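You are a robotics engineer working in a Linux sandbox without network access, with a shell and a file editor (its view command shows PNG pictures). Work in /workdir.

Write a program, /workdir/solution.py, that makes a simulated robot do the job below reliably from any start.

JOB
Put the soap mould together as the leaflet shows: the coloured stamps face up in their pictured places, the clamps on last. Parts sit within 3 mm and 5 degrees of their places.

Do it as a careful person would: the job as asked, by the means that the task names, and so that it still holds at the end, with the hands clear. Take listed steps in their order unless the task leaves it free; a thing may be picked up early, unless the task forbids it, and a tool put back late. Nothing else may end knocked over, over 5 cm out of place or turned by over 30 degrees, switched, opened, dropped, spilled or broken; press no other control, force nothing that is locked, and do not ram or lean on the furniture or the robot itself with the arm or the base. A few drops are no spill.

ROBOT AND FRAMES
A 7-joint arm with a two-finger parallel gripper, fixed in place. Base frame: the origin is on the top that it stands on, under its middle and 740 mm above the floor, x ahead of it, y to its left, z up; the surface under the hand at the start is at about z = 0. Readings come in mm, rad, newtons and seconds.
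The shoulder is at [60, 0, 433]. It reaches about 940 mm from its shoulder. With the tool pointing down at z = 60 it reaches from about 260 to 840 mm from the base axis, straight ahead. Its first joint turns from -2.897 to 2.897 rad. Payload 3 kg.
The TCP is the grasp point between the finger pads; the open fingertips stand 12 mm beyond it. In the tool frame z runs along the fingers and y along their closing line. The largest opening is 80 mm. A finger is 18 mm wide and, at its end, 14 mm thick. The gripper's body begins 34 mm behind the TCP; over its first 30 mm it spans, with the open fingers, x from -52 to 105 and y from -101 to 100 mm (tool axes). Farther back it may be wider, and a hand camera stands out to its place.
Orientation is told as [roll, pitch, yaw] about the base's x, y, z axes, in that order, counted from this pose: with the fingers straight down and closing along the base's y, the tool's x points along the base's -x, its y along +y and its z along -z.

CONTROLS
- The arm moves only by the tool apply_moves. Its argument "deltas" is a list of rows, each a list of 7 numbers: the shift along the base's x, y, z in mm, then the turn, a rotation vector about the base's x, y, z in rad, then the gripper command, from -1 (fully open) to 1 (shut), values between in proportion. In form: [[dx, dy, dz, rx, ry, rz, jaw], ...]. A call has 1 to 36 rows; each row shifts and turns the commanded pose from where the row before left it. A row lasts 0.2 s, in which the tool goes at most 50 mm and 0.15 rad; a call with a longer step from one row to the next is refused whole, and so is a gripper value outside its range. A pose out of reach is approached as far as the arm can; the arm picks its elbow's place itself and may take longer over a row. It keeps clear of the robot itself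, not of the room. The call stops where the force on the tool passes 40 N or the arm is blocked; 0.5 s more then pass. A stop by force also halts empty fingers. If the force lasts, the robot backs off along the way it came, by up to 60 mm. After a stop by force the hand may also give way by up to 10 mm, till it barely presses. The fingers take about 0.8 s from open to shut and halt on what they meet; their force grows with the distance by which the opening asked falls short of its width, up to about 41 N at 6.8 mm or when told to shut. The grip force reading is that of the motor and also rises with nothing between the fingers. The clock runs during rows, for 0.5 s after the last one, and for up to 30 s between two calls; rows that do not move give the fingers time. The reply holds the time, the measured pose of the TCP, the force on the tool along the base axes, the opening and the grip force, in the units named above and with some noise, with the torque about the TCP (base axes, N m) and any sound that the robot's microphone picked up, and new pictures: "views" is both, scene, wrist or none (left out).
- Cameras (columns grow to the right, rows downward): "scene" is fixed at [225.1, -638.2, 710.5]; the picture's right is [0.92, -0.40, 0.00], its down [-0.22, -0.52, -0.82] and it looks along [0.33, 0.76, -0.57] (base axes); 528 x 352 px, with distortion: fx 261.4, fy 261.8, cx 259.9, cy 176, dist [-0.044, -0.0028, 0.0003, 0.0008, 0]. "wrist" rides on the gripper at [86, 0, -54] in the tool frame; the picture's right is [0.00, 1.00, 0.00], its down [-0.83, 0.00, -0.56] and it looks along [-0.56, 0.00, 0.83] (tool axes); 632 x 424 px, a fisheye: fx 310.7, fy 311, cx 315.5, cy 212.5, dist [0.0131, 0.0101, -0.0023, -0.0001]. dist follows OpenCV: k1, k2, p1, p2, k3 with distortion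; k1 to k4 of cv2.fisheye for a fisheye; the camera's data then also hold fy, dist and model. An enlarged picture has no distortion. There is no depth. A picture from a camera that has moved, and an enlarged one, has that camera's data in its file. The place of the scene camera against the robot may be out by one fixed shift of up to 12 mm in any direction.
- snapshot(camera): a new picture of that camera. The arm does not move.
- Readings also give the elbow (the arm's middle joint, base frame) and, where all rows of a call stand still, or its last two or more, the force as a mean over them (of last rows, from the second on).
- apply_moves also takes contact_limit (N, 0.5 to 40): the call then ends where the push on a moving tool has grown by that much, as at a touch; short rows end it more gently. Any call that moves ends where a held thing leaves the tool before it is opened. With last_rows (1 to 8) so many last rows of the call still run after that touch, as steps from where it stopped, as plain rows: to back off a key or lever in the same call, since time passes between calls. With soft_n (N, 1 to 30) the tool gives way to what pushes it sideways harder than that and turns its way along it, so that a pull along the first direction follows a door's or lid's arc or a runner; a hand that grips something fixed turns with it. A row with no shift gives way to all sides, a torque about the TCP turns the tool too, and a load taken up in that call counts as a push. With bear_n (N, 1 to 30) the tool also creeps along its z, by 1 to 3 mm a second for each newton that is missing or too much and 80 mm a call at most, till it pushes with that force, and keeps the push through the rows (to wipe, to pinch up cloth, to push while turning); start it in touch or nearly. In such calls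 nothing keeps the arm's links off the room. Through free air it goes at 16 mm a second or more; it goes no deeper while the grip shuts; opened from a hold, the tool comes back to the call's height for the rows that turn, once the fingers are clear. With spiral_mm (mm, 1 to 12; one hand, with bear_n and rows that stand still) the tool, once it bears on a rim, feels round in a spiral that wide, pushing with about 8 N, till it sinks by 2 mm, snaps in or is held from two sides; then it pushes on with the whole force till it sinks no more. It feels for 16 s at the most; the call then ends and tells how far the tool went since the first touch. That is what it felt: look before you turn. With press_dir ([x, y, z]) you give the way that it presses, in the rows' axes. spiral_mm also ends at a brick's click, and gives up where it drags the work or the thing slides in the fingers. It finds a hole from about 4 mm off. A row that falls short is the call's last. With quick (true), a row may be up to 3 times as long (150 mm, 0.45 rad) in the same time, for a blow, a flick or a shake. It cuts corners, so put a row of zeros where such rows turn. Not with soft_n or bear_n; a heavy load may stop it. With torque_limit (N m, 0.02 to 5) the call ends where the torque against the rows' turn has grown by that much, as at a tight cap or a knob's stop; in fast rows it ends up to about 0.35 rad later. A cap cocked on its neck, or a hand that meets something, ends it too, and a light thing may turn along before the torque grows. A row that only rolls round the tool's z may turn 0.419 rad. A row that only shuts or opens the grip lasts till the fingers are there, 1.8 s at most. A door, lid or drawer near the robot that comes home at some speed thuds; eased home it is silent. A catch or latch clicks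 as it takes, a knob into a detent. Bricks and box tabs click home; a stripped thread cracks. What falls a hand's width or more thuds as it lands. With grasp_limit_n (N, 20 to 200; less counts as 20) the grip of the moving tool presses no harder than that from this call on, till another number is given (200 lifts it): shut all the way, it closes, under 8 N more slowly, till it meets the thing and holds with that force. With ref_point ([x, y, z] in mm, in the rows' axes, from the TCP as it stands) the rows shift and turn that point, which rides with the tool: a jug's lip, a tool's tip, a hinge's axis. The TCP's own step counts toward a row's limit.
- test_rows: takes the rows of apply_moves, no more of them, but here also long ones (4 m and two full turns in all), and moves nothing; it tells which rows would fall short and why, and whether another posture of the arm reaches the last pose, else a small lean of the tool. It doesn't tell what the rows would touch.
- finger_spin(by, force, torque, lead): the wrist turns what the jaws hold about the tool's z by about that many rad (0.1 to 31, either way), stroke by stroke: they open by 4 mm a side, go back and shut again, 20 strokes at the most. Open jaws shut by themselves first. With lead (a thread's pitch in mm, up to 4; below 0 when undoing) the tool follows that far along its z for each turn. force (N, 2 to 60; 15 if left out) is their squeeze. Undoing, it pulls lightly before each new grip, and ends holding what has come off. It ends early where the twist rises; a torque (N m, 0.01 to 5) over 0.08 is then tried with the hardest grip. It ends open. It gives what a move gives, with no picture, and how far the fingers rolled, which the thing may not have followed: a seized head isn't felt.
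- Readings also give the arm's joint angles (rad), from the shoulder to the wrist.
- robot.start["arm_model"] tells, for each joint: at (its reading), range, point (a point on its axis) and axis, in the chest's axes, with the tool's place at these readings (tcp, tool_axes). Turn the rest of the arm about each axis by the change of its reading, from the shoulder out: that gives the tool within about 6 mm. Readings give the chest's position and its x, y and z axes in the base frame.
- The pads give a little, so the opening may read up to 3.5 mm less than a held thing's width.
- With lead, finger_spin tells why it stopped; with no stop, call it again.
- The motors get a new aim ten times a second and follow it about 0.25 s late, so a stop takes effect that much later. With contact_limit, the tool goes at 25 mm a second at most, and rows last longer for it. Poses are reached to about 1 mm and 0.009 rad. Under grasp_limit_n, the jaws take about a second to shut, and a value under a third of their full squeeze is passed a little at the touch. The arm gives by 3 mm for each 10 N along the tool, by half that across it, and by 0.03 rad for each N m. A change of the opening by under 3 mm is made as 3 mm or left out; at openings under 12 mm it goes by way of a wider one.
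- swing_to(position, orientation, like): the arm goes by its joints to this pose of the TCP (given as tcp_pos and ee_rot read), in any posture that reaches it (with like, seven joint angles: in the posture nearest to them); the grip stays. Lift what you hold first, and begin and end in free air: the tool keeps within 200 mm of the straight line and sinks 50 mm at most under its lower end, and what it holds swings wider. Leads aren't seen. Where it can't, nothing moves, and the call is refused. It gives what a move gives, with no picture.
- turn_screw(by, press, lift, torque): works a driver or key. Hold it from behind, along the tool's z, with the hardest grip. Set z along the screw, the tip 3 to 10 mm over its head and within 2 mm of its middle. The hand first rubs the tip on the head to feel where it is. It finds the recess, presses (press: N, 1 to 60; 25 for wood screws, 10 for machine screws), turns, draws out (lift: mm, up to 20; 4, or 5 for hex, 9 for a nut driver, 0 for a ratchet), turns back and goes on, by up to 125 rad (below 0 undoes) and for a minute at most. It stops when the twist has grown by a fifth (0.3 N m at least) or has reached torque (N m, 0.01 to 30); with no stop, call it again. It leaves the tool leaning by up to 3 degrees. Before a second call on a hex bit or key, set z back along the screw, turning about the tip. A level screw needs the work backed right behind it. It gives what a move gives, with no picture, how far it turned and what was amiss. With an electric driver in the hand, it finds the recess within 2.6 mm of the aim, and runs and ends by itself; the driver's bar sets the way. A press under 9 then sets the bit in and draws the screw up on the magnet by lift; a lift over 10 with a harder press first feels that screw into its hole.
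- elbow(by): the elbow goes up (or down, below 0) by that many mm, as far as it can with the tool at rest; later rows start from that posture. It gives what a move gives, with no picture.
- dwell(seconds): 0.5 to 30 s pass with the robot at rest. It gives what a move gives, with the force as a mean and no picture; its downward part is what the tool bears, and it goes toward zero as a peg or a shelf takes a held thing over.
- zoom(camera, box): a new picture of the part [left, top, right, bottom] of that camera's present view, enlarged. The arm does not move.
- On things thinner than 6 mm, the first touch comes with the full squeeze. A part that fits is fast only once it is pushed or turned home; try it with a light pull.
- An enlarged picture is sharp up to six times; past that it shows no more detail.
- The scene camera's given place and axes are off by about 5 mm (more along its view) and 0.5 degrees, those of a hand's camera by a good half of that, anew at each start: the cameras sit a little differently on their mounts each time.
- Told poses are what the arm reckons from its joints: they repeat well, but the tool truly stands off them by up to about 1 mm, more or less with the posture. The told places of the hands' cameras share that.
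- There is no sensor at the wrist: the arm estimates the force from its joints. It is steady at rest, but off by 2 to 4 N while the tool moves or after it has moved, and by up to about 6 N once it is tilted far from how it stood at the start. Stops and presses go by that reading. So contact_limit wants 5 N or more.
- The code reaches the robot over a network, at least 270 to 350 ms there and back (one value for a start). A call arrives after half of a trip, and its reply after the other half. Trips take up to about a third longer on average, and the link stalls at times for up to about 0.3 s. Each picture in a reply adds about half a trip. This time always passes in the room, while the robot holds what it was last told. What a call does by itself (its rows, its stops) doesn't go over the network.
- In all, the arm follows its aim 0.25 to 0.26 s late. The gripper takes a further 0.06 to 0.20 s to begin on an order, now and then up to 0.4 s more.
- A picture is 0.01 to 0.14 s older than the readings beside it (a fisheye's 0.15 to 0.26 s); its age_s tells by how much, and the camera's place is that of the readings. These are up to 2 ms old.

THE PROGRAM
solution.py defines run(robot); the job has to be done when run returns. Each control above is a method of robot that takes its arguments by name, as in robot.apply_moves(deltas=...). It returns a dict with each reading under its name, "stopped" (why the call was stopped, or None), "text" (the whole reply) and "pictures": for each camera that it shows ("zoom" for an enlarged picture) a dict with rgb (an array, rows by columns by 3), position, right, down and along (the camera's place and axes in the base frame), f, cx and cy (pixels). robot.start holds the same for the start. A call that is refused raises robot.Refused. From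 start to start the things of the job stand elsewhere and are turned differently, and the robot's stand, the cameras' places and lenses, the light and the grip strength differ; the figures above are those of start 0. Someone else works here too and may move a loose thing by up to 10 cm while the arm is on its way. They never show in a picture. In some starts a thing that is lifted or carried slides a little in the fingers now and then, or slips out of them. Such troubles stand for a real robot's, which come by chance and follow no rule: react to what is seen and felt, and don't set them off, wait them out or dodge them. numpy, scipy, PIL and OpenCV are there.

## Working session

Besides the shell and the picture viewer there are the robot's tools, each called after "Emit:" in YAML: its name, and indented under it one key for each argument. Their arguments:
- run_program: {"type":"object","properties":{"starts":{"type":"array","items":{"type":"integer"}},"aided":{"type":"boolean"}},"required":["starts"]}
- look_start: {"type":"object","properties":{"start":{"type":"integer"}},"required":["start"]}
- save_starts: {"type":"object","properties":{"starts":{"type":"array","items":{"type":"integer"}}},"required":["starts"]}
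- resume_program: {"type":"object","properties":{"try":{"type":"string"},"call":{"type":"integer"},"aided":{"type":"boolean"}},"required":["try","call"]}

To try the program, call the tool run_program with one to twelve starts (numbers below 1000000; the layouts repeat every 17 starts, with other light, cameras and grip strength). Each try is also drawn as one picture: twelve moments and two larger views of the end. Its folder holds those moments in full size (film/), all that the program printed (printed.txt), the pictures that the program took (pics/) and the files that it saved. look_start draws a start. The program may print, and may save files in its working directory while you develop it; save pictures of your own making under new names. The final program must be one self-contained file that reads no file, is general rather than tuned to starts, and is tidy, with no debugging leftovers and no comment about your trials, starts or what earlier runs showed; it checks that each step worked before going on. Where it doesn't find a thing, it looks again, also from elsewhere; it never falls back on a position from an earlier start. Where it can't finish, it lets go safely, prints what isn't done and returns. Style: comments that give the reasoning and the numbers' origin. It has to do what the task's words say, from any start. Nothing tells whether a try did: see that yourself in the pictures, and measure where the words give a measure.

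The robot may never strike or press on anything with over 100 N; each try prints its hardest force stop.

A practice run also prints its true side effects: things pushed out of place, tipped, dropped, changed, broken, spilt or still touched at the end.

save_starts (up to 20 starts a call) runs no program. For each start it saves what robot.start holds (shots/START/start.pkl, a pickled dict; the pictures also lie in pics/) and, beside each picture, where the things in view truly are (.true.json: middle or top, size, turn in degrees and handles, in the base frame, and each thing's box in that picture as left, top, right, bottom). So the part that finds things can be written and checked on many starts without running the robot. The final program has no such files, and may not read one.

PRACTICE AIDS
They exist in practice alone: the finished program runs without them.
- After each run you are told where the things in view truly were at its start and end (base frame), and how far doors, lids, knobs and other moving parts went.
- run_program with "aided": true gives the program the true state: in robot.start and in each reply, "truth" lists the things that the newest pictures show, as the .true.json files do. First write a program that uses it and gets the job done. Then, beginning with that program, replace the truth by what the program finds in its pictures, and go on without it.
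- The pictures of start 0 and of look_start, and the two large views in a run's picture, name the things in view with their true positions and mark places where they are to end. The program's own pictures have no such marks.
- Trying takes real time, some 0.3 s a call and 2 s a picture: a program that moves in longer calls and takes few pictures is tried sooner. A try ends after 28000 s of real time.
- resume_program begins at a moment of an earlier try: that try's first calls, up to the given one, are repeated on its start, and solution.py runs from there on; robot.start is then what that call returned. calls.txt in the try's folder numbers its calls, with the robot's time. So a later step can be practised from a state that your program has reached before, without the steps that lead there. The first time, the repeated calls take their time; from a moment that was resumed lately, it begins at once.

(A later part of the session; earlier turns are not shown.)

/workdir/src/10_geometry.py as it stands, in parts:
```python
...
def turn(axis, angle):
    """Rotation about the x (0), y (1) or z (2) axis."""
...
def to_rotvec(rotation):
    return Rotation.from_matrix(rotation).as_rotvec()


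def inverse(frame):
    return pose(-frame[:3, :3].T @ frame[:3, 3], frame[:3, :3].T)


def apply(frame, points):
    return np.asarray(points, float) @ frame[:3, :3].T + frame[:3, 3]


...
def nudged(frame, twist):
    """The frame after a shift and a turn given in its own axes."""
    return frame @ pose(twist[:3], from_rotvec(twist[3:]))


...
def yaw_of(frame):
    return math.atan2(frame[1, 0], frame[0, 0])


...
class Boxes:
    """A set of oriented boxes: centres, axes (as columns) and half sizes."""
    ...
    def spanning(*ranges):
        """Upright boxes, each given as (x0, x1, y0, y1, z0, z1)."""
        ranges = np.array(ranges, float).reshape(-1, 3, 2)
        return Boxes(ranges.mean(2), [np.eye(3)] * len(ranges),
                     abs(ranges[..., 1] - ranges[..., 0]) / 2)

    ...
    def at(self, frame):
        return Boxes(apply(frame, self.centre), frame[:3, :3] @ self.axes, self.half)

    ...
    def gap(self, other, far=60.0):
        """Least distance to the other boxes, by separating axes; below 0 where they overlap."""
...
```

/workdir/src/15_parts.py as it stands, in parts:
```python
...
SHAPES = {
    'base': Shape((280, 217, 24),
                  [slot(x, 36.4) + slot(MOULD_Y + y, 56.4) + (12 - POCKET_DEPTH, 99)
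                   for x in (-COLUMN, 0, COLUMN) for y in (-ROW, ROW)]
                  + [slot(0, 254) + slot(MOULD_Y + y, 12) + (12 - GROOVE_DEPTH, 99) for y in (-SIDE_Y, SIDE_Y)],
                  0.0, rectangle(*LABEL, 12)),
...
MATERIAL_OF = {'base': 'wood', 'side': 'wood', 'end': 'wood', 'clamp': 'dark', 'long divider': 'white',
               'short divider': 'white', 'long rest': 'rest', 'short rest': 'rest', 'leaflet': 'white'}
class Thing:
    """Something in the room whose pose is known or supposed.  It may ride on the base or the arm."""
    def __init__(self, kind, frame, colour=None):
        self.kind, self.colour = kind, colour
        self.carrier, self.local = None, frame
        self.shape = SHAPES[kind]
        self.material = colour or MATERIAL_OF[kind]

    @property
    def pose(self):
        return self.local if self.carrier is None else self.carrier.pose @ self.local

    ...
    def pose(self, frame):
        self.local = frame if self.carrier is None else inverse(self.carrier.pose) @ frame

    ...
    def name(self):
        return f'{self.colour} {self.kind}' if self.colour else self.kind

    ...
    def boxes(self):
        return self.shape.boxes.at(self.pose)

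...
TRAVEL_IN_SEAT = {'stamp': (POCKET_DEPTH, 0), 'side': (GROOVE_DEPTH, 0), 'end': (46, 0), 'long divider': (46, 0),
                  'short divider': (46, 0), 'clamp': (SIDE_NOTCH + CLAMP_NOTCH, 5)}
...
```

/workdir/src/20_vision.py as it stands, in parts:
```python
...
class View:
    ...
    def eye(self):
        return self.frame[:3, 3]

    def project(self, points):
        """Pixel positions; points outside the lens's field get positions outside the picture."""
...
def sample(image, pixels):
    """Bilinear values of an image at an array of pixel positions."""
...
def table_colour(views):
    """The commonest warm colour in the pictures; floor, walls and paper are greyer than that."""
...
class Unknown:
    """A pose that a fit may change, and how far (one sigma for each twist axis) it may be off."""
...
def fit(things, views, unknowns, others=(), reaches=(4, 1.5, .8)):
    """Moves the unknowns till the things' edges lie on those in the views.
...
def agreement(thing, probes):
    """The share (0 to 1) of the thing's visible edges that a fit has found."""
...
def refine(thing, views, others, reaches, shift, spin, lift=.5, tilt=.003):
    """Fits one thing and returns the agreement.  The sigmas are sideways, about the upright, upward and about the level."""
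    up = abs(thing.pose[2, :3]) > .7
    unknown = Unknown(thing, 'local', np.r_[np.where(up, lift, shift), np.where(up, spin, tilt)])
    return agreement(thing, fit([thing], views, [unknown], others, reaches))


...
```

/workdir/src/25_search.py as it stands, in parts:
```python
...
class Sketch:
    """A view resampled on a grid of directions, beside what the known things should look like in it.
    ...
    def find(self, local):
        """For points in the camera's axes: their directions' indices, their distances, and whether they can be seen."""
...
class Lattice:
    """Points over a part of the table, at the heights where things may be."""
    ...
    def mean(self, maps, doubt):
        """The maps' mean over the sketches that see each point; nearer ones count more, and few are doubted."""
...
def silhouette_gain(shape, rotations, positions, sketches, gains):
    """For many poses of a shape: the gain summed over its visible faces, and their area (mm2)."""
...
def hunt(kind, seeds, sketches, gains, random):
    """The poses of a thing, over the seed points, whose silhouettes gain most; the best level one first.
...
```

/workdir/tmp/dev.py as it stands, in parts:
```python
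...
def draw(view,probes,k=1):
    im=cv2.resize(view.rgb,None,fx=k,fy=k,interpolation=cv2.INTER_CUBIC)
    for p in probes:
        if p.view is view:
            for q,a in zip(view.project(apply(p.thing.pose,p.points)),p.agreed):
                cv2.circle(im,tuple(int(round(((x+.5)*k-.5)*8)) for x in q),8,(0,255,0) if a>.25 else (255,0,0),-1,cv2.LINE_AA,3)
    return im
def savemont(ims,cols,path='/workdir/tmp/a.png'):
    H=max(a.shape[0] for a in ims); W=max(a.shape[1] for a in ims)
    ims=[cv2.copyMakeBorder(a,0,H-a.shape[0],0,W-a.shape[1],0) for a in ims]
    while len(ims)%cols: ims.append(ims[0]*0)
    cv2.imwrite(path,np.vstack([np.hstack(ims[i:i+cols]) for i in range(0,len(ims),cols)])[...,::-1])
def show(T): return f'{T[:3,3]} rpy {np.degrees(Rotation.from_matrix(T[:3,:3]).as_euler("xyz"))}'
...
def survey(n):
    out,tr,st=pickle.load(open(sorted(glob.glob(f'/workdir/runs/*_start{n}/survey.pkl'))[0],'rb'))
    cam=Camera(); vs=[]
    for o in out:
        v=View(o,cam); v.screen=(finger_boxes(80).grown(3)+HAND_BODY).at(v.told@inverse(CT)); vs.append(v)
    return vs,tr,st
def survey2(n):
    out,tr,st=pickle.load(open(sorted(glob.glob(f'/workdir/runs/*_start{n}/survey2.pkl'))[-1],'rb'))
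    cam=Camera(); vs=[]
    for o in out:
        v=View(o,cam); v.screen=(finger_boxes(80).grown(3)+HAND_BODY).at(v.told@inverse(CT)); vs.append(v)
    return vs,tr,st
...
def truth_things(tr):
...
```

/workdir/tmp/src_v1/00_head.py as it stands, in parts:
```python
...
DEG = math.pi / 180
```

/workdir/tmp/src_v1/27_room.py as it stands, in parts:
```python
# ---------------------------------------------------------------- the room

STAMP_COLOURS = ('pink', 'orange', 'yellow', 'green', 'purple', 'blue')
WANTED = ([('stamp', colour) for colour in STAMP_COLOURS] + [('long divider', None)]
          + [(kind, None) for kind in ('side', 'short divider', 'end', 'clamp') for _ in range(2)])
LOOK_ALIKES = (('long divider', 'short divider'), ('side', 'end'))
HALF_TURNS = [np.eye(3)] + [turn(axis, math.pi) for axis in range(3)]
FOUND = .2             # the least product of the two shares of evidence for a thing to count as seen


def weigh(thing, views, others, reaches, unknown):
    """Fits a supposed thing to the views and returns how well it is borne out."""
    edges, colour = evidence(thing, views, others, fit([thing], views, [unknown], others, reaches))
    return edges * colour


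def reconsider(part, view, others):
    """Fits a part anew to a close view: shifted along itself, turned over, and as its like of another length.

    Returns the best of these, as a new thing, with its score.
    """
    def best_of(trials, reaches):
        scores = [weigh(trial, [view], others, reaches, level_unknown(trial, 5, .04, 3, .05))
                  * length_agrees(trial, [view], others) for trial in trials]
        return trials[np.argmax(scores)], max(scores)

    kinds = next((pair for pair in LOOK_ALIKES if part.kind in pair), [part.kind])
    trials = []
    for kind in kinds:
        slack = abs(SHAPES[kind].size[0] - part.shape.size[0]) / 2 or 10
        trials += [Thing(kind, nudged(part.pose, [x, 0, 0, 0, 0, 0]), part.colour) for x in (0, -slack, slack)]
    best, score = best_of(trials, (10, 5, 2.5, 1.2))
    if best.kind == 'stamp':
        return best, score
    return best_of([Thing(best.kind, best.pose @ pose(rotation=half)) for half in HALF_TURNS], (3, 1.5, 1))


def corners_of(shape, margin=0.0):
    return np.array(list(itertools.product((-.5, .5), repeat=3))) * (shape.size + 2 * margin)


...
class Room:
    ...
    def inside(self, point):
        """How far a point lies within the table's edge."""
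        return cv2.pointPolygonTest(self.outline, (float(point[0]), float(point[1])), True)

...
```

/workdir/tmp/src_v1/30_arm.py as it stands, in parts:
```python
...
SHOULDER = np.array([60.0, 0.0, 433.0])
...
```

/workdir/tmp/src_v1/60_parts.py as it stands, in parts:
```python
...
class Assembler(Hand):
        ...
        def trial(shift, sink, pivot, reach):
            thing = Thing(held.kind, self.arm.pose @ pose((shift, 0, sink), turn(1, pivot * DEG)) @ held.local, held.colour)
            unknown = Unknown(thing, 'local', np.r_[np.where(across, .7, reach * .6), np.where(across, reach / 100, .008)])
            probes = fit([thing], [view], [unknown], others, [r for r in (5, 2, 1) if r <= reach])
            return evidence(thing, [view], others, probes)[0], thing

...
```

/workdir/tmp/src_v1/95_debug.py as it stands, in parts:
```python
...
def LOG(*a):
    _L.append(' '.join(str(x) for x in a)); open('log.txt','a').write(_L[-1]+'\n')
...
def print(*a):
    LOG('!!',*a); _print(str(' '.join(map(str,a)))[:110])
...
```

```bash
cd /workdir && cat tmp/list.txt | cut -c1-260 | head -80; cat tmp/det.py
```

```text
== start 0 [288.3, 375.4, 335.7] [0.003, -0.002, -0.004] scene [ 225.1 -638.2  710.5] [ 0.3267  0.7561 -0.5671] 261.4 (352, 528, 3) 310.7 (424, 632, 3) [0.0, -0.0, 432.8]
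   blue soap stamp [378, -266, 6] [36, 56, 11] -57  
   dark mould clamp [183, 459, 14] [208, 12, 28] 78  
   dark mould clamp [526, 484, 14] [208, 12, 28] 86  
   green soap stamp [196, -200, 6] [36, 56, 11] -67  
   long divider [372, 534, 29] [172, 4, 46] -82  
   mould end [478, -108, 29] [158, 12, 46] -101  
   mould end [519, -116, 29] [158, 12, 46] -101  
   mould side [419, 540, 33] [254, 12, 54] -82  
   mould side [467, 547, 33] [254, 12, 54] 98  
   orange soap stamp [264, 9, 6] [36, 56, 11] 97  
   pink soap stamp [484, 113, 6] [36, 56, 11] 141  
   purple soap stamp [671, -72, 6] [36, 56, 11] 134  
   short divider [395, -93, 29] [156, 4, 46] -101  
   short divider [436, -100, 29] [156, 4, 46] -101  
   soap mould base [285, 200, 12] [280, 217, 24] -90  
   yellow soap stamp [331, -27, 6] [36, 56, 11] -4  
== start 1 [418.5, 61.5, 349.4] [0.0, 0.0, 0.0] scene [ 52.1 643.1 705.6] [ 0.1373 -0.4474 -0.8838] 216.2 (352, 528, 3) 310.7 (424, 632, 3) [-0.2, 0.1, 432.9]
   blue soap stamp [221, -32, 6] [36, 56, 11] 38  
   dark mould clamp [102, 721, 14] [208, 12, 28] -113  
   dark mould clamp [324, 717, 20] [208, 12, 28] -83  
   green soap stamp [455, -45, 6] [36, 56, 11] 92  
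   long divider [371, 724, 29] [172, 4, 46] -83  
   mould end [477, 330, 23] [158, 12, 46] 117  
   mould end [661, 84, 23] [158, 12, 46] -104  
   mould side [419, 730, 33] [254, 12, 54] -83  
   mould side [467, 736, 33] [254, 12, 54] 97  
   orange soap stamp [303, 143, 6] [36, 56, 11] -88  
   pink soap stamp [335, 84, 6] [36, 56, 11] 74  
   purple soap stamp [582, 17, 6] [36, 56, 11] 147  
   short divider [416, 127, 29] [156, 4, 46] -93  
   short divider [458, 125, 29] [156, 4, 46] -93  
   slotted rest [479, 124, 10] [100, 162, 20] -93  
   yellow soap stamp [357, 209, 6] [36, 56, 11] -176  
== start 2 [460.2, 149.8, 332.8] [0.0, 0.0, 0.0] scene [ 219.1 -492.8  705.6] [-0.0548  0.4639 -0.8842] 223.4 (352, 528, 3) 310.7 (424, 632, 3) [-0.2, 0.0, 433.0]
   blue soap stamp [197, -147, 6] [36, 56, 11] -147  
   dark mould clamp [648, 232, 20] [208, 12, 28] -144  
   dark mould clamp [676, 193, 20] [208, 12, 28] -144  
   green soap stamp [280, -192, 6] [36, 56, 11] 48  
   long divider [705, 155, 29] [172, 4, 46] -144  
   mould end [398, -154, 23] [158, 12, 46] -41  
   mould end [472, -436, 23] [158, 12, 46] -31  
   mould side [733, 116, 33] [254, 12, 54] -144  
   mould side [762, 78, 33] [254, 12, 54] 36  
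   orange soap stamp [213, 45, 6] [36, 56, 11] -164  
   pink soap stamp [544, -109, 6] [36, 56, 11] 136  
   purple soap stamp [259, -367, 6] [36, 56, 11] -166  
   short divider [329, -237, 29] [156, 4, 46] -135  
   short divider [359, -267, 29] [156, 4, 46] -135  
   soap mould base [449, 46, 12] [280, 217, 24] -135  
   yellow soap stamp [251, -49, 6] [36, 56, 11] -2  
== start 3 [281.8, 465.2, 305.6] [0.0, 0.0, 0.0] scene [ 394.6 -491.9  707.2] [-0.3449  0.5185 -0.7824] 243.5 (352, 528, 3) 310.7 (424, 632, 3) [0.1, 0.0, 433.0]
   blue soap stamp [270, -64, 6] [36, 56, 11] -78  
   dark mould clamp [-6, 369, 14] [208, 12, 28] -1  
   dark mould clamp [248, 567, 20] [208, 12, 28] -90  
   green soap stamp [371, -175, 6] [36, 56, 11] -42  
   long divider [296, 567, 29] [172, 4, 46] -90  
   mould end [454, 236, 23] [158, 12, 46] -69  
   mould end [549, -125, 6] [158, 12, 46] -2 90 
   mould side [344, 566, 33] [254, 12, 54] -90  
   mould side [392, 566, 33] [254, 12, 54] 90  
   orange soap stamp [175, 43, 6] [36, 56, 11] 176  
   pink soap stamp [257, -184, 6] [36, 56, 11] -4  
   purple soap stamp [581, 15, 6] [36, 56, 11] 99  
   short divider [350, -35, 29] [156, 4, 46] -90  
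   short divider [392, -35, 29] [156, 4, 46] -90  
   slotted rest [296, 567, 10] [100, 228, 20] -90  
   yellow soap stamp [177, -99, 6] [36, 56, 11] 85  
== start 4 [428.1, 289.9, 335.2] [0.0, 0.0, 0.0] scene [ 55.7 642.4 547. ] [ 0.37  -0.489 -0.79 ] 216.2 (352, 528, 3) 310.7 (424, 632, 3) [0.1, -0.2, 432.9]
   blue soap stamp [199, 96, 6] [36, 56, 11] -94  
   dark mould clamp [216, 766, 14] [208, 12, 28] 109  
   dark mould clamp [350, 690, 20] [208, 12, 28] -87  
   green soap stamp [207, 156, 6] [36, 56, 11] -95  
   leaflet [634, 403, 133] [420, 193, 265] -93  
   long divider [398, 692, 29] [172, 4, 46] -87  
   mould end [500, 122, 29] [158, 12, 46] -86  
   mould end [632, 33, 23] [158, 12, 46] 95  
   mould side [446, 695, 33] [254, 12, 54] -87  
   mould side [494, 697, 33] [254, 12, 54] 93  
   orange soap stamp [464, 468, 6] [36, 56, 11] -120  
exec(open('/workdir/tmp/dev.py').read())
def err(t,th):
    c=[o for o in th if o.kind==t.kind and o.colour==t.colour]
    if not c: return 999,0
    o=min(c,key=lambda o:np.linalg.norm(o.pose[:3,3]-t.pose[:3,3]))
    return float(np.linalg.norm(o.pose[:3,3]-t.pose[:3,3])),float(np.degrees(np.arccos(min(1,abs(o.pose[:3,0]@t.pose[:3,0]) if t.kind not in('base','long rest','short rest','leaflet') else o.pose[:3,0]@t.pose[:3,0]))))
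def rr(s): return tuple(round(float(x),2) for x in s)
for n in map(int,sys.argv[1:]):
    vs,tr,st=survey2(n); th=truth_things(tr); t0=time.time(); REJECTED.clear()
    cam=vs[0].camera; cam.table=table_colour(vs[:11])
    R=Room(); R.find_table(vs[:11]); R.find_leaflet(vs[:11]); b=R.find_base(vs[:11]); e0=err(b,th)
    ch=vs[11:]+best_views(b,vs[:11],R.things,3)
    ev=calibrate(b,ch,R.without(b))
    t1=time.time()
    R.find_parts(vs,R.area(),[3],[2]); t2=time.time(); R.find_rests(vs); t3=time.time()
    if R.missing: R.find_parts(vs,R.area(),[0],[1])
    E=[(t.name,*err(t,th),getattr(t,'score',(1,1))) for t in R.things]
    print(n%17,f'{t1-t0:.0f} {t2-t1:.0f} {t3-t2:.0f}s',rr(e0),round(ev,2),b.pose[:3,3],show(cam.offset),len(R.things),'missing',R.missing,'\n   bad',[(e[0],round(e[1]),round(e[2]),rr(e[3])) for e in E if e[1]>3 or e[2]>2.5],
      '\n   low',[(e[0],rr(e[3])) for e in sorted(E,key=lambda e:np.prod(e[3]))[:2]],'false',[(t.name,rr(t.score)) for t in sorted(REJECTED,key=lambda t:-np.prod(t.score)) if err(t,th)[0]>15 and t.hull.gap(boxes_of(R.things))>-4][:2],flush=True)
```

View /workdir/start0/pics/000_scene.png

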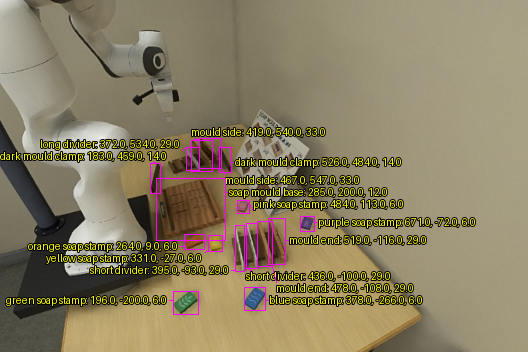

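```bash
cd /workdir && python3 - <<'EOF'
src=open('src/27_room.py').read()
new='''# ---------------------------------------------------------------- the room

STAMP_COLOURS = ('pink', 'orange', 'yellow', 'green', 'purple', 'blue')
# All that is on the table, in the order of the search: large and tall things first, since they hide the others.
# The kinds of one family look alike.
FAMILIES = ([(('leaflet',), None), (('base',), None), (('side', 'side', 'end', 'end'), None),
             (('long divider', 'short divider', 'short divider'), None), (('long rest', 'short rest'), None),
             (('clamp', 'clamp'), None)] + [(('stamp',), colour) for colour in STAMP_COLOURS])
HALF_TURNS = [np.eye(3)] + [turn(axis, math.pi) for axis in range(3)]
FOUND = .12            # the least product of colour gain and edge agreement for a thing to count as seen


def best_sketches(points, sketches, count):
    """Those that show the points largest."""
    def worth(sketch):
        _, distance, visible = sketch.find(apply(inverse(sketch.frame), points))
        return (visible / distance ** 2).sum()

    return sorted(filter(worth, sketches), key=worth, reverse=True)[:count]


def turn_to_edges(thing, views, others):
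    """A silhouette is the same any way round; notches and grooves tell how the thing lies.  Returns the agreement."""
    turns = HALF_TURNS if thing.kind in TRAVEL_IN_SEAT else HALF_TURNS[::3]
    trials = [Thing(thing.kind, thing.pose @ pose(rotation=half), thing.colour) for half in turns]
    scores = [refine(trial, views, others, (4, 2, 1), 2, .02, 1, .005) for trial in trials]
    thing.pose = trials[np.argmax(scores)].pose
    return max(scores)


def calibrate(base, views, others):
    """Finds how the camera truly sits, from views of the base with the hand turned in different ways.

    The mount is off by several mm, more than the base's edges lie apart.  So the base is first
    found in each view by itself, and the mount that makes those places agree starts the joint fit.
    """
    camera, corners, sightings = views[0].camera, base.shape.corners(), []
    for view in views:
        trials = [Thing('base', nudged(base.pose, [x, y, 0, 0, 0, 0])) for x, y in ((0, 0), (6, 6), (-6, 6), (6, -6), (-6, -6))]
        scores = [refine(trial, [view], others, (10, 5, 2.5, 1.2), 8, .01, 8, .01) for trial in trials]
        sightings.append((view.told, apply(inverse(view.frame) @ trials[np.argmax(scores)].pose, corners)))
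    mount_sigma = np.array([3, 3, 4, .007, .007, .007])
    x0, y0, yaw0 = *base.pose[:2, 3], yaw_of(base.pose)

    def poses(values):
        x, y, yaw = values[6:]
        return nudged(np.eye(4), values[:6] * mount_sigma), pose((x0 + x, y0 + y, 12), turn(2, yaw0 + yaw * DEG))

    def misses(values):
        mount, place = poses(values)
        return np.r_[np.ravel([apply(told @ mount, seen) - apply(place, corners) for told, seen in sightings]), values[:6]]

    mount = Unknown(camera, 'offset', mount_sigma)
    camera.offset, base.pose = poses(least_squares(misses, np.zeros(9), loss='soft_l1').x)
    place = Unknown(base, 'local', [10, 10, .05, .0005, .0005, .02])
    errors = [Unknown(view, 'error', [.3, .3, .3, .0007, .0007, .0007]) for view in views]
    return agreement(base, fit([base], views, [mount, place] + errors, others, (2, 1.2, .8)))


class Room:
    """What is known of the table and the things on it."""

    def __init__(self):
        self.things = []
        self.outline = SHOULDER[:2] + 1100 * np.array([[-1, -1], [1, -1], [1, 1], [-1, 1]])
        self.walls = Boxes()
        self.random = np.random.default_rng(0)

    def all(self, kind, colour=None):
        return [thing for thing in self.things if (thing.kind, thing.colour) == (kind, colour)]

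    def loose(self, kind, colour=None):
        return [thing for thing in self.all(kind, colour) if thing.carrier is None]

    def without(self, *things):
        return [thing for thing in self.things if thing not in things]

    def lacks(self, kinds, colour):
        return any(len(self.all(kind, colour)) < kinds.count(kind) for kind in kinds)

    def sketch(self, views):
        sketches = [Sketch(view) for view in views]
        for sketch in sketches:
            sketch.draw(self.outline, self.things)
        return sketches

    def find_table(self, views):
        sketches = self.sketch(views)
        lattice = Lattice(sketches, self.outline.min(0), self.outline.max(0), [0])
        top, spots = lattice.mean([sketch.like['table'] for sketch in sketches], .05)[..., 0] > .4, lattice.points[:, :, 0, :2]
        count, labels = cv2.connectedComponents(cv2.morphologyEx(np.uint8(top), cv2.MORPH_OPEN, np.ones((5, 5))))
        near = np.linalg.norm(spots - SHOULDER[:2], axis=-1) < 450
        ours = 1 + np.bincount(labels[near], minlength=count + 1)[1:].argmax()
        self.outline = cv2.approxPolyDP(cv2.convexHull(spots[labels == ours]), 8, True)[:, 0].astype(float)
        # Any edge that is too far off for the robot to stand at may have a wall just behind it.
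        for a, b in zip(self.outline, np.roll(self.outline, -1, 0)):
            frame = pose([*(a + b) / 2, 0], turn(2, math.atan2(*(b - a)[::-1])))
            if apply(inverse(frame), SHOULDER)[1] > 450:
                reach = np.linalg.norm(b - a) / 2
                self.walls += Boxes.spanning((-reach, reach, -200, -15, -100, 1500)).at(frame)

    def scan(self, views, middle, reach, families=FAMILIES):
        """Adds the missing things that the views show within reach of a point."""
        sketches = self.sketch(views)
        lattice = Lattice(sketches, np.maximum(middle[:2] - reach, self.outline.min(0)),
                          np.minimum(middle[:2] + reach, self.outline.max(0)))
        spots = lattice.points[:, :, 0, :2]
        for kinds, colour in families:
            untried, size = inside(self.outline, spots) > 5, SHAPES[kinds[0]].size
            for _ in range(len(kinds) + 3):
                if not self.lacks(kinds, colour):
                    break
                gains = {sketch: sketch.gain(colour or MATERIAL_OF[kinds[0]]) for sketch in sketches}
                volume = lattice.mean(gains.values(), .3)
                worth = untried * cv2.GaussianBlur(np.maximum(volume.max(2), 0), (0, 0), np.median(size) / 4 / lattice.PITCH)
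                if worth.max() < .08:
                    break
                distance = np.linalg.norm(spots - spots[np.unravel_index(worth.argmax(), worth.shape)], axis=-1)
                volume *= (distance < size.max() / 3 + 10)[..., None]
                seeds = lattice.points[volume > .6 * volume.max()]
                chosen = best_sketches(seeds, sketches, 6)
                thing = self._identify(sorted(set(kinds)), colour, seeds, chosen, [gains[sketch] for sketch in chosen])
                if thing and self._admit(thing, kinds.count(thing.kind)):
                    for sketch in sketches:
                        sketch.draw(self.outline, self.things)
                else:
                    untried &= distance > size.max() / 3 + 10

    def _identify(self, kinds, colour, seeds, sketches, gains):
        """The thing that explains the seeds best, by its silhouette and then by its edges, or None."""
        trials = []
        for kind in kinds:
            # Things mostly lie level, so the other poses have to do better to be believed.
            for trust, (gain, frame) in zip((1, .96, .9), hunt(kind, seeds, sketches, gains, self.random)):
                trials.append((trust * gain, trust < .95, Thing(kind, frame, colour)))
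        most, best = max(trial[0] for trial in trials), None
        for gain, aslant, thing in trials:
            if gain <= max(.75 * most, 0):
                continue
            views = [sketch.view for sketch in best_sketches(apply(thing.pose, thing.shape.corners()), sketches, 3)]
            doubt = max(4, thing.shape.size.max() / 40)
            edges = refine(thing, views, self.things, (2 * doubt, doubt, doubt / 2), doubt, .04, doubt / 2, .06 if aslant else .005)
            if thing.kind not in ('stamp', 'leaflet'):
                edges = turn_to_edges(thing, views, self.things)
            total, area = silhouette_gain(thing.shape, thing.pose[None, :3, :3], thing.pose[None, :3, 3], sketches, gains)
            thing.score = edges * total[0] / (area[0] + 1)
            VERBOSE and LOG('    ', thing.name, aslant, f'{gain:.0f} {total[0]:.0f} {total[0] / (area[0] + 1):.2f} e {edges:.2f}', thing.pose[:3, 3], thing.pose[2, :3])
            if thing.score > FOUND and (not best or gain * edges > best[0]):
                best = gain * edges, thing
        return best and best[1]

    def _admit(self, thing, quota):
        """Takes the thing in, if it is better borne out than the loose ones that it overlaps or that have its name."""
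        rivals = [other for other in self.things if thing.boxes.gap(other.boxes, 0) < -4]
        namesakes = [other for other in self.all(thing.kind, thing.colour) if other not in rivals]
        if len(namesakes) >= quota:
            rivals.append(min(namesakes, key=lambda other: other.score))
        if any(other.score >= thing.score for other in rivals):
            return False
        self.things = self.without(*rivals) + [thing]
        return True
'''
open('src/27_room.py','w').write(new)
p=open('src/15_parts.py').read()
p=p.replace("""        self.material = colour or MATERIAL_OF[kind]
""","""        self.material = colour or MATERIAL_OF[kind]
        self.score = 1.0                         # how well the pictures bear it out
""")
open('src/15_parts.py','w').write(p)
d=open('src/95_debug.py').read()
if 'VERBOSE' not in d: d=d.replace("_L=[]","_L=[]; VERBOSE=0")
open('src/95_debug.py','w').write(d)
EOF
cat > tmp/det.py <<'EOF'
exec(open('/workdir/tmp/dev.py').read())
VERBOSE=int(os.environ.get('VB',0))
def err(t,th):
    c=[o for o in th if o.kind==t.kind and o.colour==t.colour]
    if not c: return 999,0
    o=min(c,key=lambda o:np.linalg.norm(o.pose[:3,3]-t.pose[:3,3]))
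    R=o.pose[:3,:3].T@t.pose[:3,:3]
    sym={'stamp':HALF_TURNS,'end':HALF_TURNS[::2],'side':[np.eye(3)],'base':[np.eye(3)],'leaflet':[np.eye(3)],'short rest':[np.eye(3)]}.get(t.kind,HALF_TURNS[::3])
    if t.kind in('side','end'): sym=[s@turn(2,math.pi*FLIP) for s in sym]
    return float(np.linalg.norm(o.pose[:3,3]-t.pose[:3,3])),min(np.degrees(np.linalg.norm(to_rotvec(R@s))) for s in sym)
FLIP=0
for n in map(int,sys.argv[1:]):
    vs,tr,st=survey2(n) if n>33 else survey(n); th=truth_things(tr); t0=time.time()
    cam=vs[0].camera; cam.table=table_colour(vs[:11])
    R=Room(); R.find_table(vs[:11]); t1=time.time(); R.scan(vs[:11],SHOULDER,1050,FAMILIES[:2])
    b=R.all('base')[0]; e0=err(b,th); t2=time.time()
    ch=vs[11:15]+[s.view for s in best_sketches(apply(b.pose,b.shape.corners())+[0,0,30],R.sketch(vs[:11]),3 if n>33 else 6)] if n>33 else [s.view for s in best_sketches(apply(b.pose,b.shape.corners())+[0,0,30],R.sketch(vs),6)]
    ev=calibrate(b,ch,R.without(b)); b.score=1
    t3=time.time()
    R.scan(vs,SHOULDER,1050); t4=time.time()
    E=[(t.name,*err(t,th),t.score) for t in R.things]
    print(n%17,f'{t1-t0:.0f} {t2-t1:.0f} {t3-t2:.0f} {t4-t3:.0f}s base {e0[0]:.0f} {e0[1]:.0f} cal {ev:.2f}',len(R.things),'lacks',[c or k[0] for k,c in FAMILIES if R.lacks(k,c)],'bad',[(e[0],round(e[1]),round(e[2]),round(float(e[3]),2)) for e in E if (e[1]>3.5 or e[2]>3) and not(e[0]=='leaflet' and e[1]<12 and e[2]<4)],
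      'low',[(e[0],round(float(e[3]),2)) for e in sorted(E,key=lambda e:e[3])[:3]],flush=True)
EOF
VB=1 OMP_NUM_THREADS=1 python3 tmp/det.py 35 2>&1 | tail -70
```

```text
     side False 30585 29751 0.50 e 0.31 [384.73 701.11   7.67] [-0.01 -1.    0.  ]
     side False 29312 23821 0.61 e 0.21 [391.39 712.92  -6.79] [-0.01  1.   -0.  ]
     side True 30918 30231 0.46 e 0.26 [379.59 697.41  30.19] [-0.08 -0.88  0.47]
     side False 31394 29943 0.59 e 0.19 [379.08 704.76   4.06] [ 0. -1.  0.]
     side False 30569 30476 0.61 e 0.21 [385.6  705.99   0.79] [ 0. -1.  0.]
     side True 32690 32982 0.44 e 0.22 [379.76 687.71  30.19] [0.07 0.86 0.51]
     end False 22056 21518 0.54 e 0.34 [492.18 333.6   -2.24] [ 0.   -1.    0.01]
     end False 21243 21524 0.54 e 0.33 [492.12 333.55  -2.11] [-0.   -1.   -0.01]
     end True 21052 21198 0.93 e 0.67 [476.66 329.83  23.24] [-0.    0.01 -1.  ]
     end False 19418 18588 0.48 e 0.27 [487.51 148.03  11.07] [-0.  1.  0.]
     end False 18636 18664 0.48 e 0.28 [487.43 148.07  11.24] [ 0.  1. -0.]
     end True 17500 19102 0.48 e 0.20 [490.72 122.32  15.65] [-0.1   0.94  0.32]
     side False 19265 18065 0.37 e 0.23 [436.81 106.24   5.9 ] [ 0. -1.  0.]
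     side False 18449 18235 0.37 e 0.21 [437.84 106.49   5.95] [0.01 1.   0.  ]
     side True 17691 17005 0.33 e 0.26 [434.76 116.02  29.03] [-0.02  0.99  0.15]
     long divider False 22450 21547 0.91 e 0.47 [646.57 245.09  -0.57] [0. 1. 0.]
     long divider False 21592 21825 0.93 e 0.42 [641.26 244.22   2.08] [-0. -1.  0.]
     long divider True 22490 24739 0.90 e 0.37 [639.65 241.45  13.01] [ 0.03 -0.83  0.55]
     short divider False 22191 21079 0.92 e 0.42 [634.46 244.78   0.35] [-0. -1.  0.]
     short divider False 21330 21431 0.93 e 0.43 [645.29 245.2   -0.1 ] [-0. -1.  0.]
     short divider True 22442 24231 0.91 e 0.41 [631.09 240.9   13.92] [ 0.03  0.83 -0.56]
     long divider False 10052 10052 0.81 e 0.00 [653.84 287.42   2.  ] [0. 1. 0.]
     long divider False 9651 9728 0.65 e 0.15 [644.37 273.54  11.17] [-0. -1.  0.]
     long divider True 10059 10702 0.81 e 0.34 [677.73 285.53  17.64] [-0.02  0.84  0.54]
     short divider False 9992 9692 0.83 e 0.38 [641.85 286.55   2.17] [ 0.  1. -0.]
     short divider False 9579 9540 0.74 e 0.21 [645.25 279.63   8.77] [-0. -1. -0.]
     short divider True 10099 11221 0.76 e 0.00 [648.33 281.49  16.87] [-0.    0.78 -0.63]
     long divider False 13379 12415 0.38 e 0.20 [386.75 744.9    0.41] [-0.  1. -0.]
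     long divider False 12790 12522 0.38 e 0.27 [384.23 744.32  -0.69] [ 0. -1.  0.]
     long divider True 12238 12551 0.74 e 0.40 [374.11 730.44  26.6 ] [0.09 0.04 1.  ]
     short divider False 13229 12111 0.41 e 0.29 [383.06 752.9   -0.68] [ 0. -1. -0.]
     short divider False 12655 12017 0.41 e 0.29 [382.88 752.55  -0.31] [ 0. -1. -0.]
     short divider True 12047 12145 0.76 e 0.36 [375.02 721.48  27.39] [-0.11  0.04 -0.99]
     long divider False 10660 11283 0.72 e 0.52 [457.58 115.4   29.23] [-0. -0. -1.]
     long divider False 11077 11228 0.70 e 0.50 [457.1  115.45  32.12] [-0.  0. -1.]
     long divider True 10461 11402 0.71 e 0.54 [456.95 115.64  31.09] [ 0.02  0.02 -1.  ]
     short divider False 11172 12003 0.81 e 0.56 [457.75 123.4   28.17] [-0.   -0.01  1.  ]
     short divider False 11587 12014 0.81 e 0.56 [457.74 123.4   28.2 ] [0.   0.01 1.  ]
     short divider True 11191 12034 0.81 e 0.51 [457.72 123.42  28.17] [-0.   -0.01  1.  ]
     short rest False 45967 44594 0.59 e 0.45 [338.81 719.52   9.61] [ 0.   -0.01  1.  ]
     long rest False 35266 34310 0.39 e 0.42 [451.75 124.65   8.98] [-0.  0.  1.]
     short rest False 46596 44204 0.60 e 0.66 [478.3  123.16   9.18] [-0.  0.  1.]
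     long rest False 50685 46718 0.49 e 0.31 [384.14 722.49  13.08] [0.   0.02 1.  ]
     short rest False 49902 48596 0.64 e 0.44 [338.58 720.1    9.11] [ 0. -0.  1.]
     long rest False 41666 40972 0.49 e 0.27 [376.8  709.23   9.76] [-0.   -0.01  1.  ]
     clamp False 15961 16135 0.70 e 0.76 [101.49 722.95  13.19] [-0.    0.01  1.  ]
     clamp False 15434 16135 0.70 e 0.76 [101.49 722.95  13.19] [-0.    0.01  1.  ]
     clamp True 14262 15971 0.72 e 0.73 [102.05 722.48  14.19] [ 0.   -0.05  1.  ]
     clamp False 8825 8570 0.53 e 0.70 [323.35 718.11  19.42] [-0.   -0.01  1.  ]
     clamp False 8743 8552 0.53 e 0.71 [323.29 718.09  19.52] [-0. -0.  1.]
     clamp True 8307 8661 0.54 e 0.70 [323.85 718.16  19.05] [-0.   -0.03  1.  ]
     pink stamp False 10358 10294 0.91 e 0.70 [334.19  82.76   4.41] [-0.  0.  1.]
     pink stamp False 9939 10309 0.91 e 0.70 [334.19  82.76   4.42] [ 0. -0.  1.]
     pink stamp True 9259 10310 0.91 e 0.70 [334.18  82.79   4.44] [ 0.01 -0.01  1.  ]
     orange stamp False 10960 10951 0.90 e 0.82 [302.81 142.24   5.13] [ 0. -0.  1.]
     orange stamp False 10516 10955 0.90 e 0.82 [302.82 142.25   5.14] [-0.  0.  1.]
     orange stamp True 9810 10918 0.90 e 0.82 [302.75 142.27   5.17] [ 0.02 -0.    1.  ]
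     yellow stamp False 10555 10432 0.92 e 0.78 [356.23 208.91   4.53] [ 0. -0.  1.]
     yellow stamp False 10132 10439 0.92 e 0.76 [356.23 208.96   4.64] [-0.  0.  1.]
     yellow stamp True 9424 10411 0.92 e 0.76 [356.2  209.12   4.81] [-0.01  0.01  1.  ]
     green stamp False 11644 11555 0.93 e 0.82 [455.22 -45.53   2.89] [0. 0. 1.]
     green stamp False 11184 11545 0.93 e 0.82 [455.21 -45.52   2.88] [0. 0. 1.]
     green stamp True 10438 11542 0.93 e 0.84 [455.23 -45.48   2.87] [0.02 0.07 1.  ]
     purple stamp False 10233 10101 0.87 e 0.75 [582.39  16.34   4.71] [ 0. -0.  1.]
     purple stamp False 9827 10112 0.87 e 0.75 [582.39  16.33   4.7 ] [-0.  0.  1.]
     purple stamp True 9153 10035 0.85 e 0.73 [582.13  16.44   4.93] [-0.01 -0.06  1.  ]
     blue stamp False 9559 9320 0.81 e 0.77 [220.4  -32.63   3.41] [0. 0. 1.]
     blue stamp False 9211 9334 0.81 e 0.78 [220.46 -32.66   3.6 ] [0. 0. 1.]
     blue stamp True 8649 9333 0.81 e 0.76 [220.51 -32.99   3.39] [-0.05 -0.02  1.  ]
1 1 2 2 30s base 12 180 cal 0.57 16 lacks ['side', 'long rest'] bad [('base', 7, 180, 1.0), ('side', 54, 120, 0.19), ('long divider', 553, 117, 0.42), ('short divider', 246, 114, 0.32)] low [('side', 0.19), ('short divider', 0.32), ('leaflet', 0.37)]
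```

```bash
cd /workdir && cat > tmp/t4.py <<'EOF'
exec(open('/workdir/tmp/dev.py').read())
n=int(sys.argv[1]); vs,tr,st=survey2(n); th=truth_things(tr)
cam=vs[0].camera; cam.table=table_colour(vs[:11])
R=Room(); R.find_table(vs[:11]); R.scan(vs[:11],SHOULDER,1050,FAMILIES[:2])
print(R.outline,[(t.name,show(t.pose)) for t in R.things],[(t.name,show(t.pose)) for t in th if t.kind in('leaflet','base')])
ims=[]
for k in map(int,sys.argv[2:]):
    s=R.sketch([vs[k]])[0]
    px=vs[k].project(s.eye+100*s.rays); ims.append(sample(vs[k].rgb,px).reshape(232,340,3))
    for m in ('wood','rest','white'):
        g=s.gain(m).reshape(232,340); ims.append(np.uint8(np.dstack([(-g).clip(0,1)*120,g.clip(0,1)*255,g.clip(0,1)*255])))
savemont(ims,4)
EOF
python3 tmp/t4.py 35 0 1 9 10
```

```text
[[ 772. -302.]
 [ 778.  142.]
 [ 766. 1006.]
 [ 682. 1096.]
 [  10. 1096.]
 [-116.  988.]
 [-122.  964.]
 [-122. -302.]] [('leaflet', '[617.96 428.33 140.8 ] rpy [-29.92  -0.12 -87.59]'), ('base', '[289.94 395.28  21.31] rpy [-0.89  0.42 90.15]')] [('base', '[284. 400.  12.] rpy [  0.   0. -90.]'), ('leaflet', '[625.51 432.35 135.  ] rpy [-31.   0. -88.]')]
```

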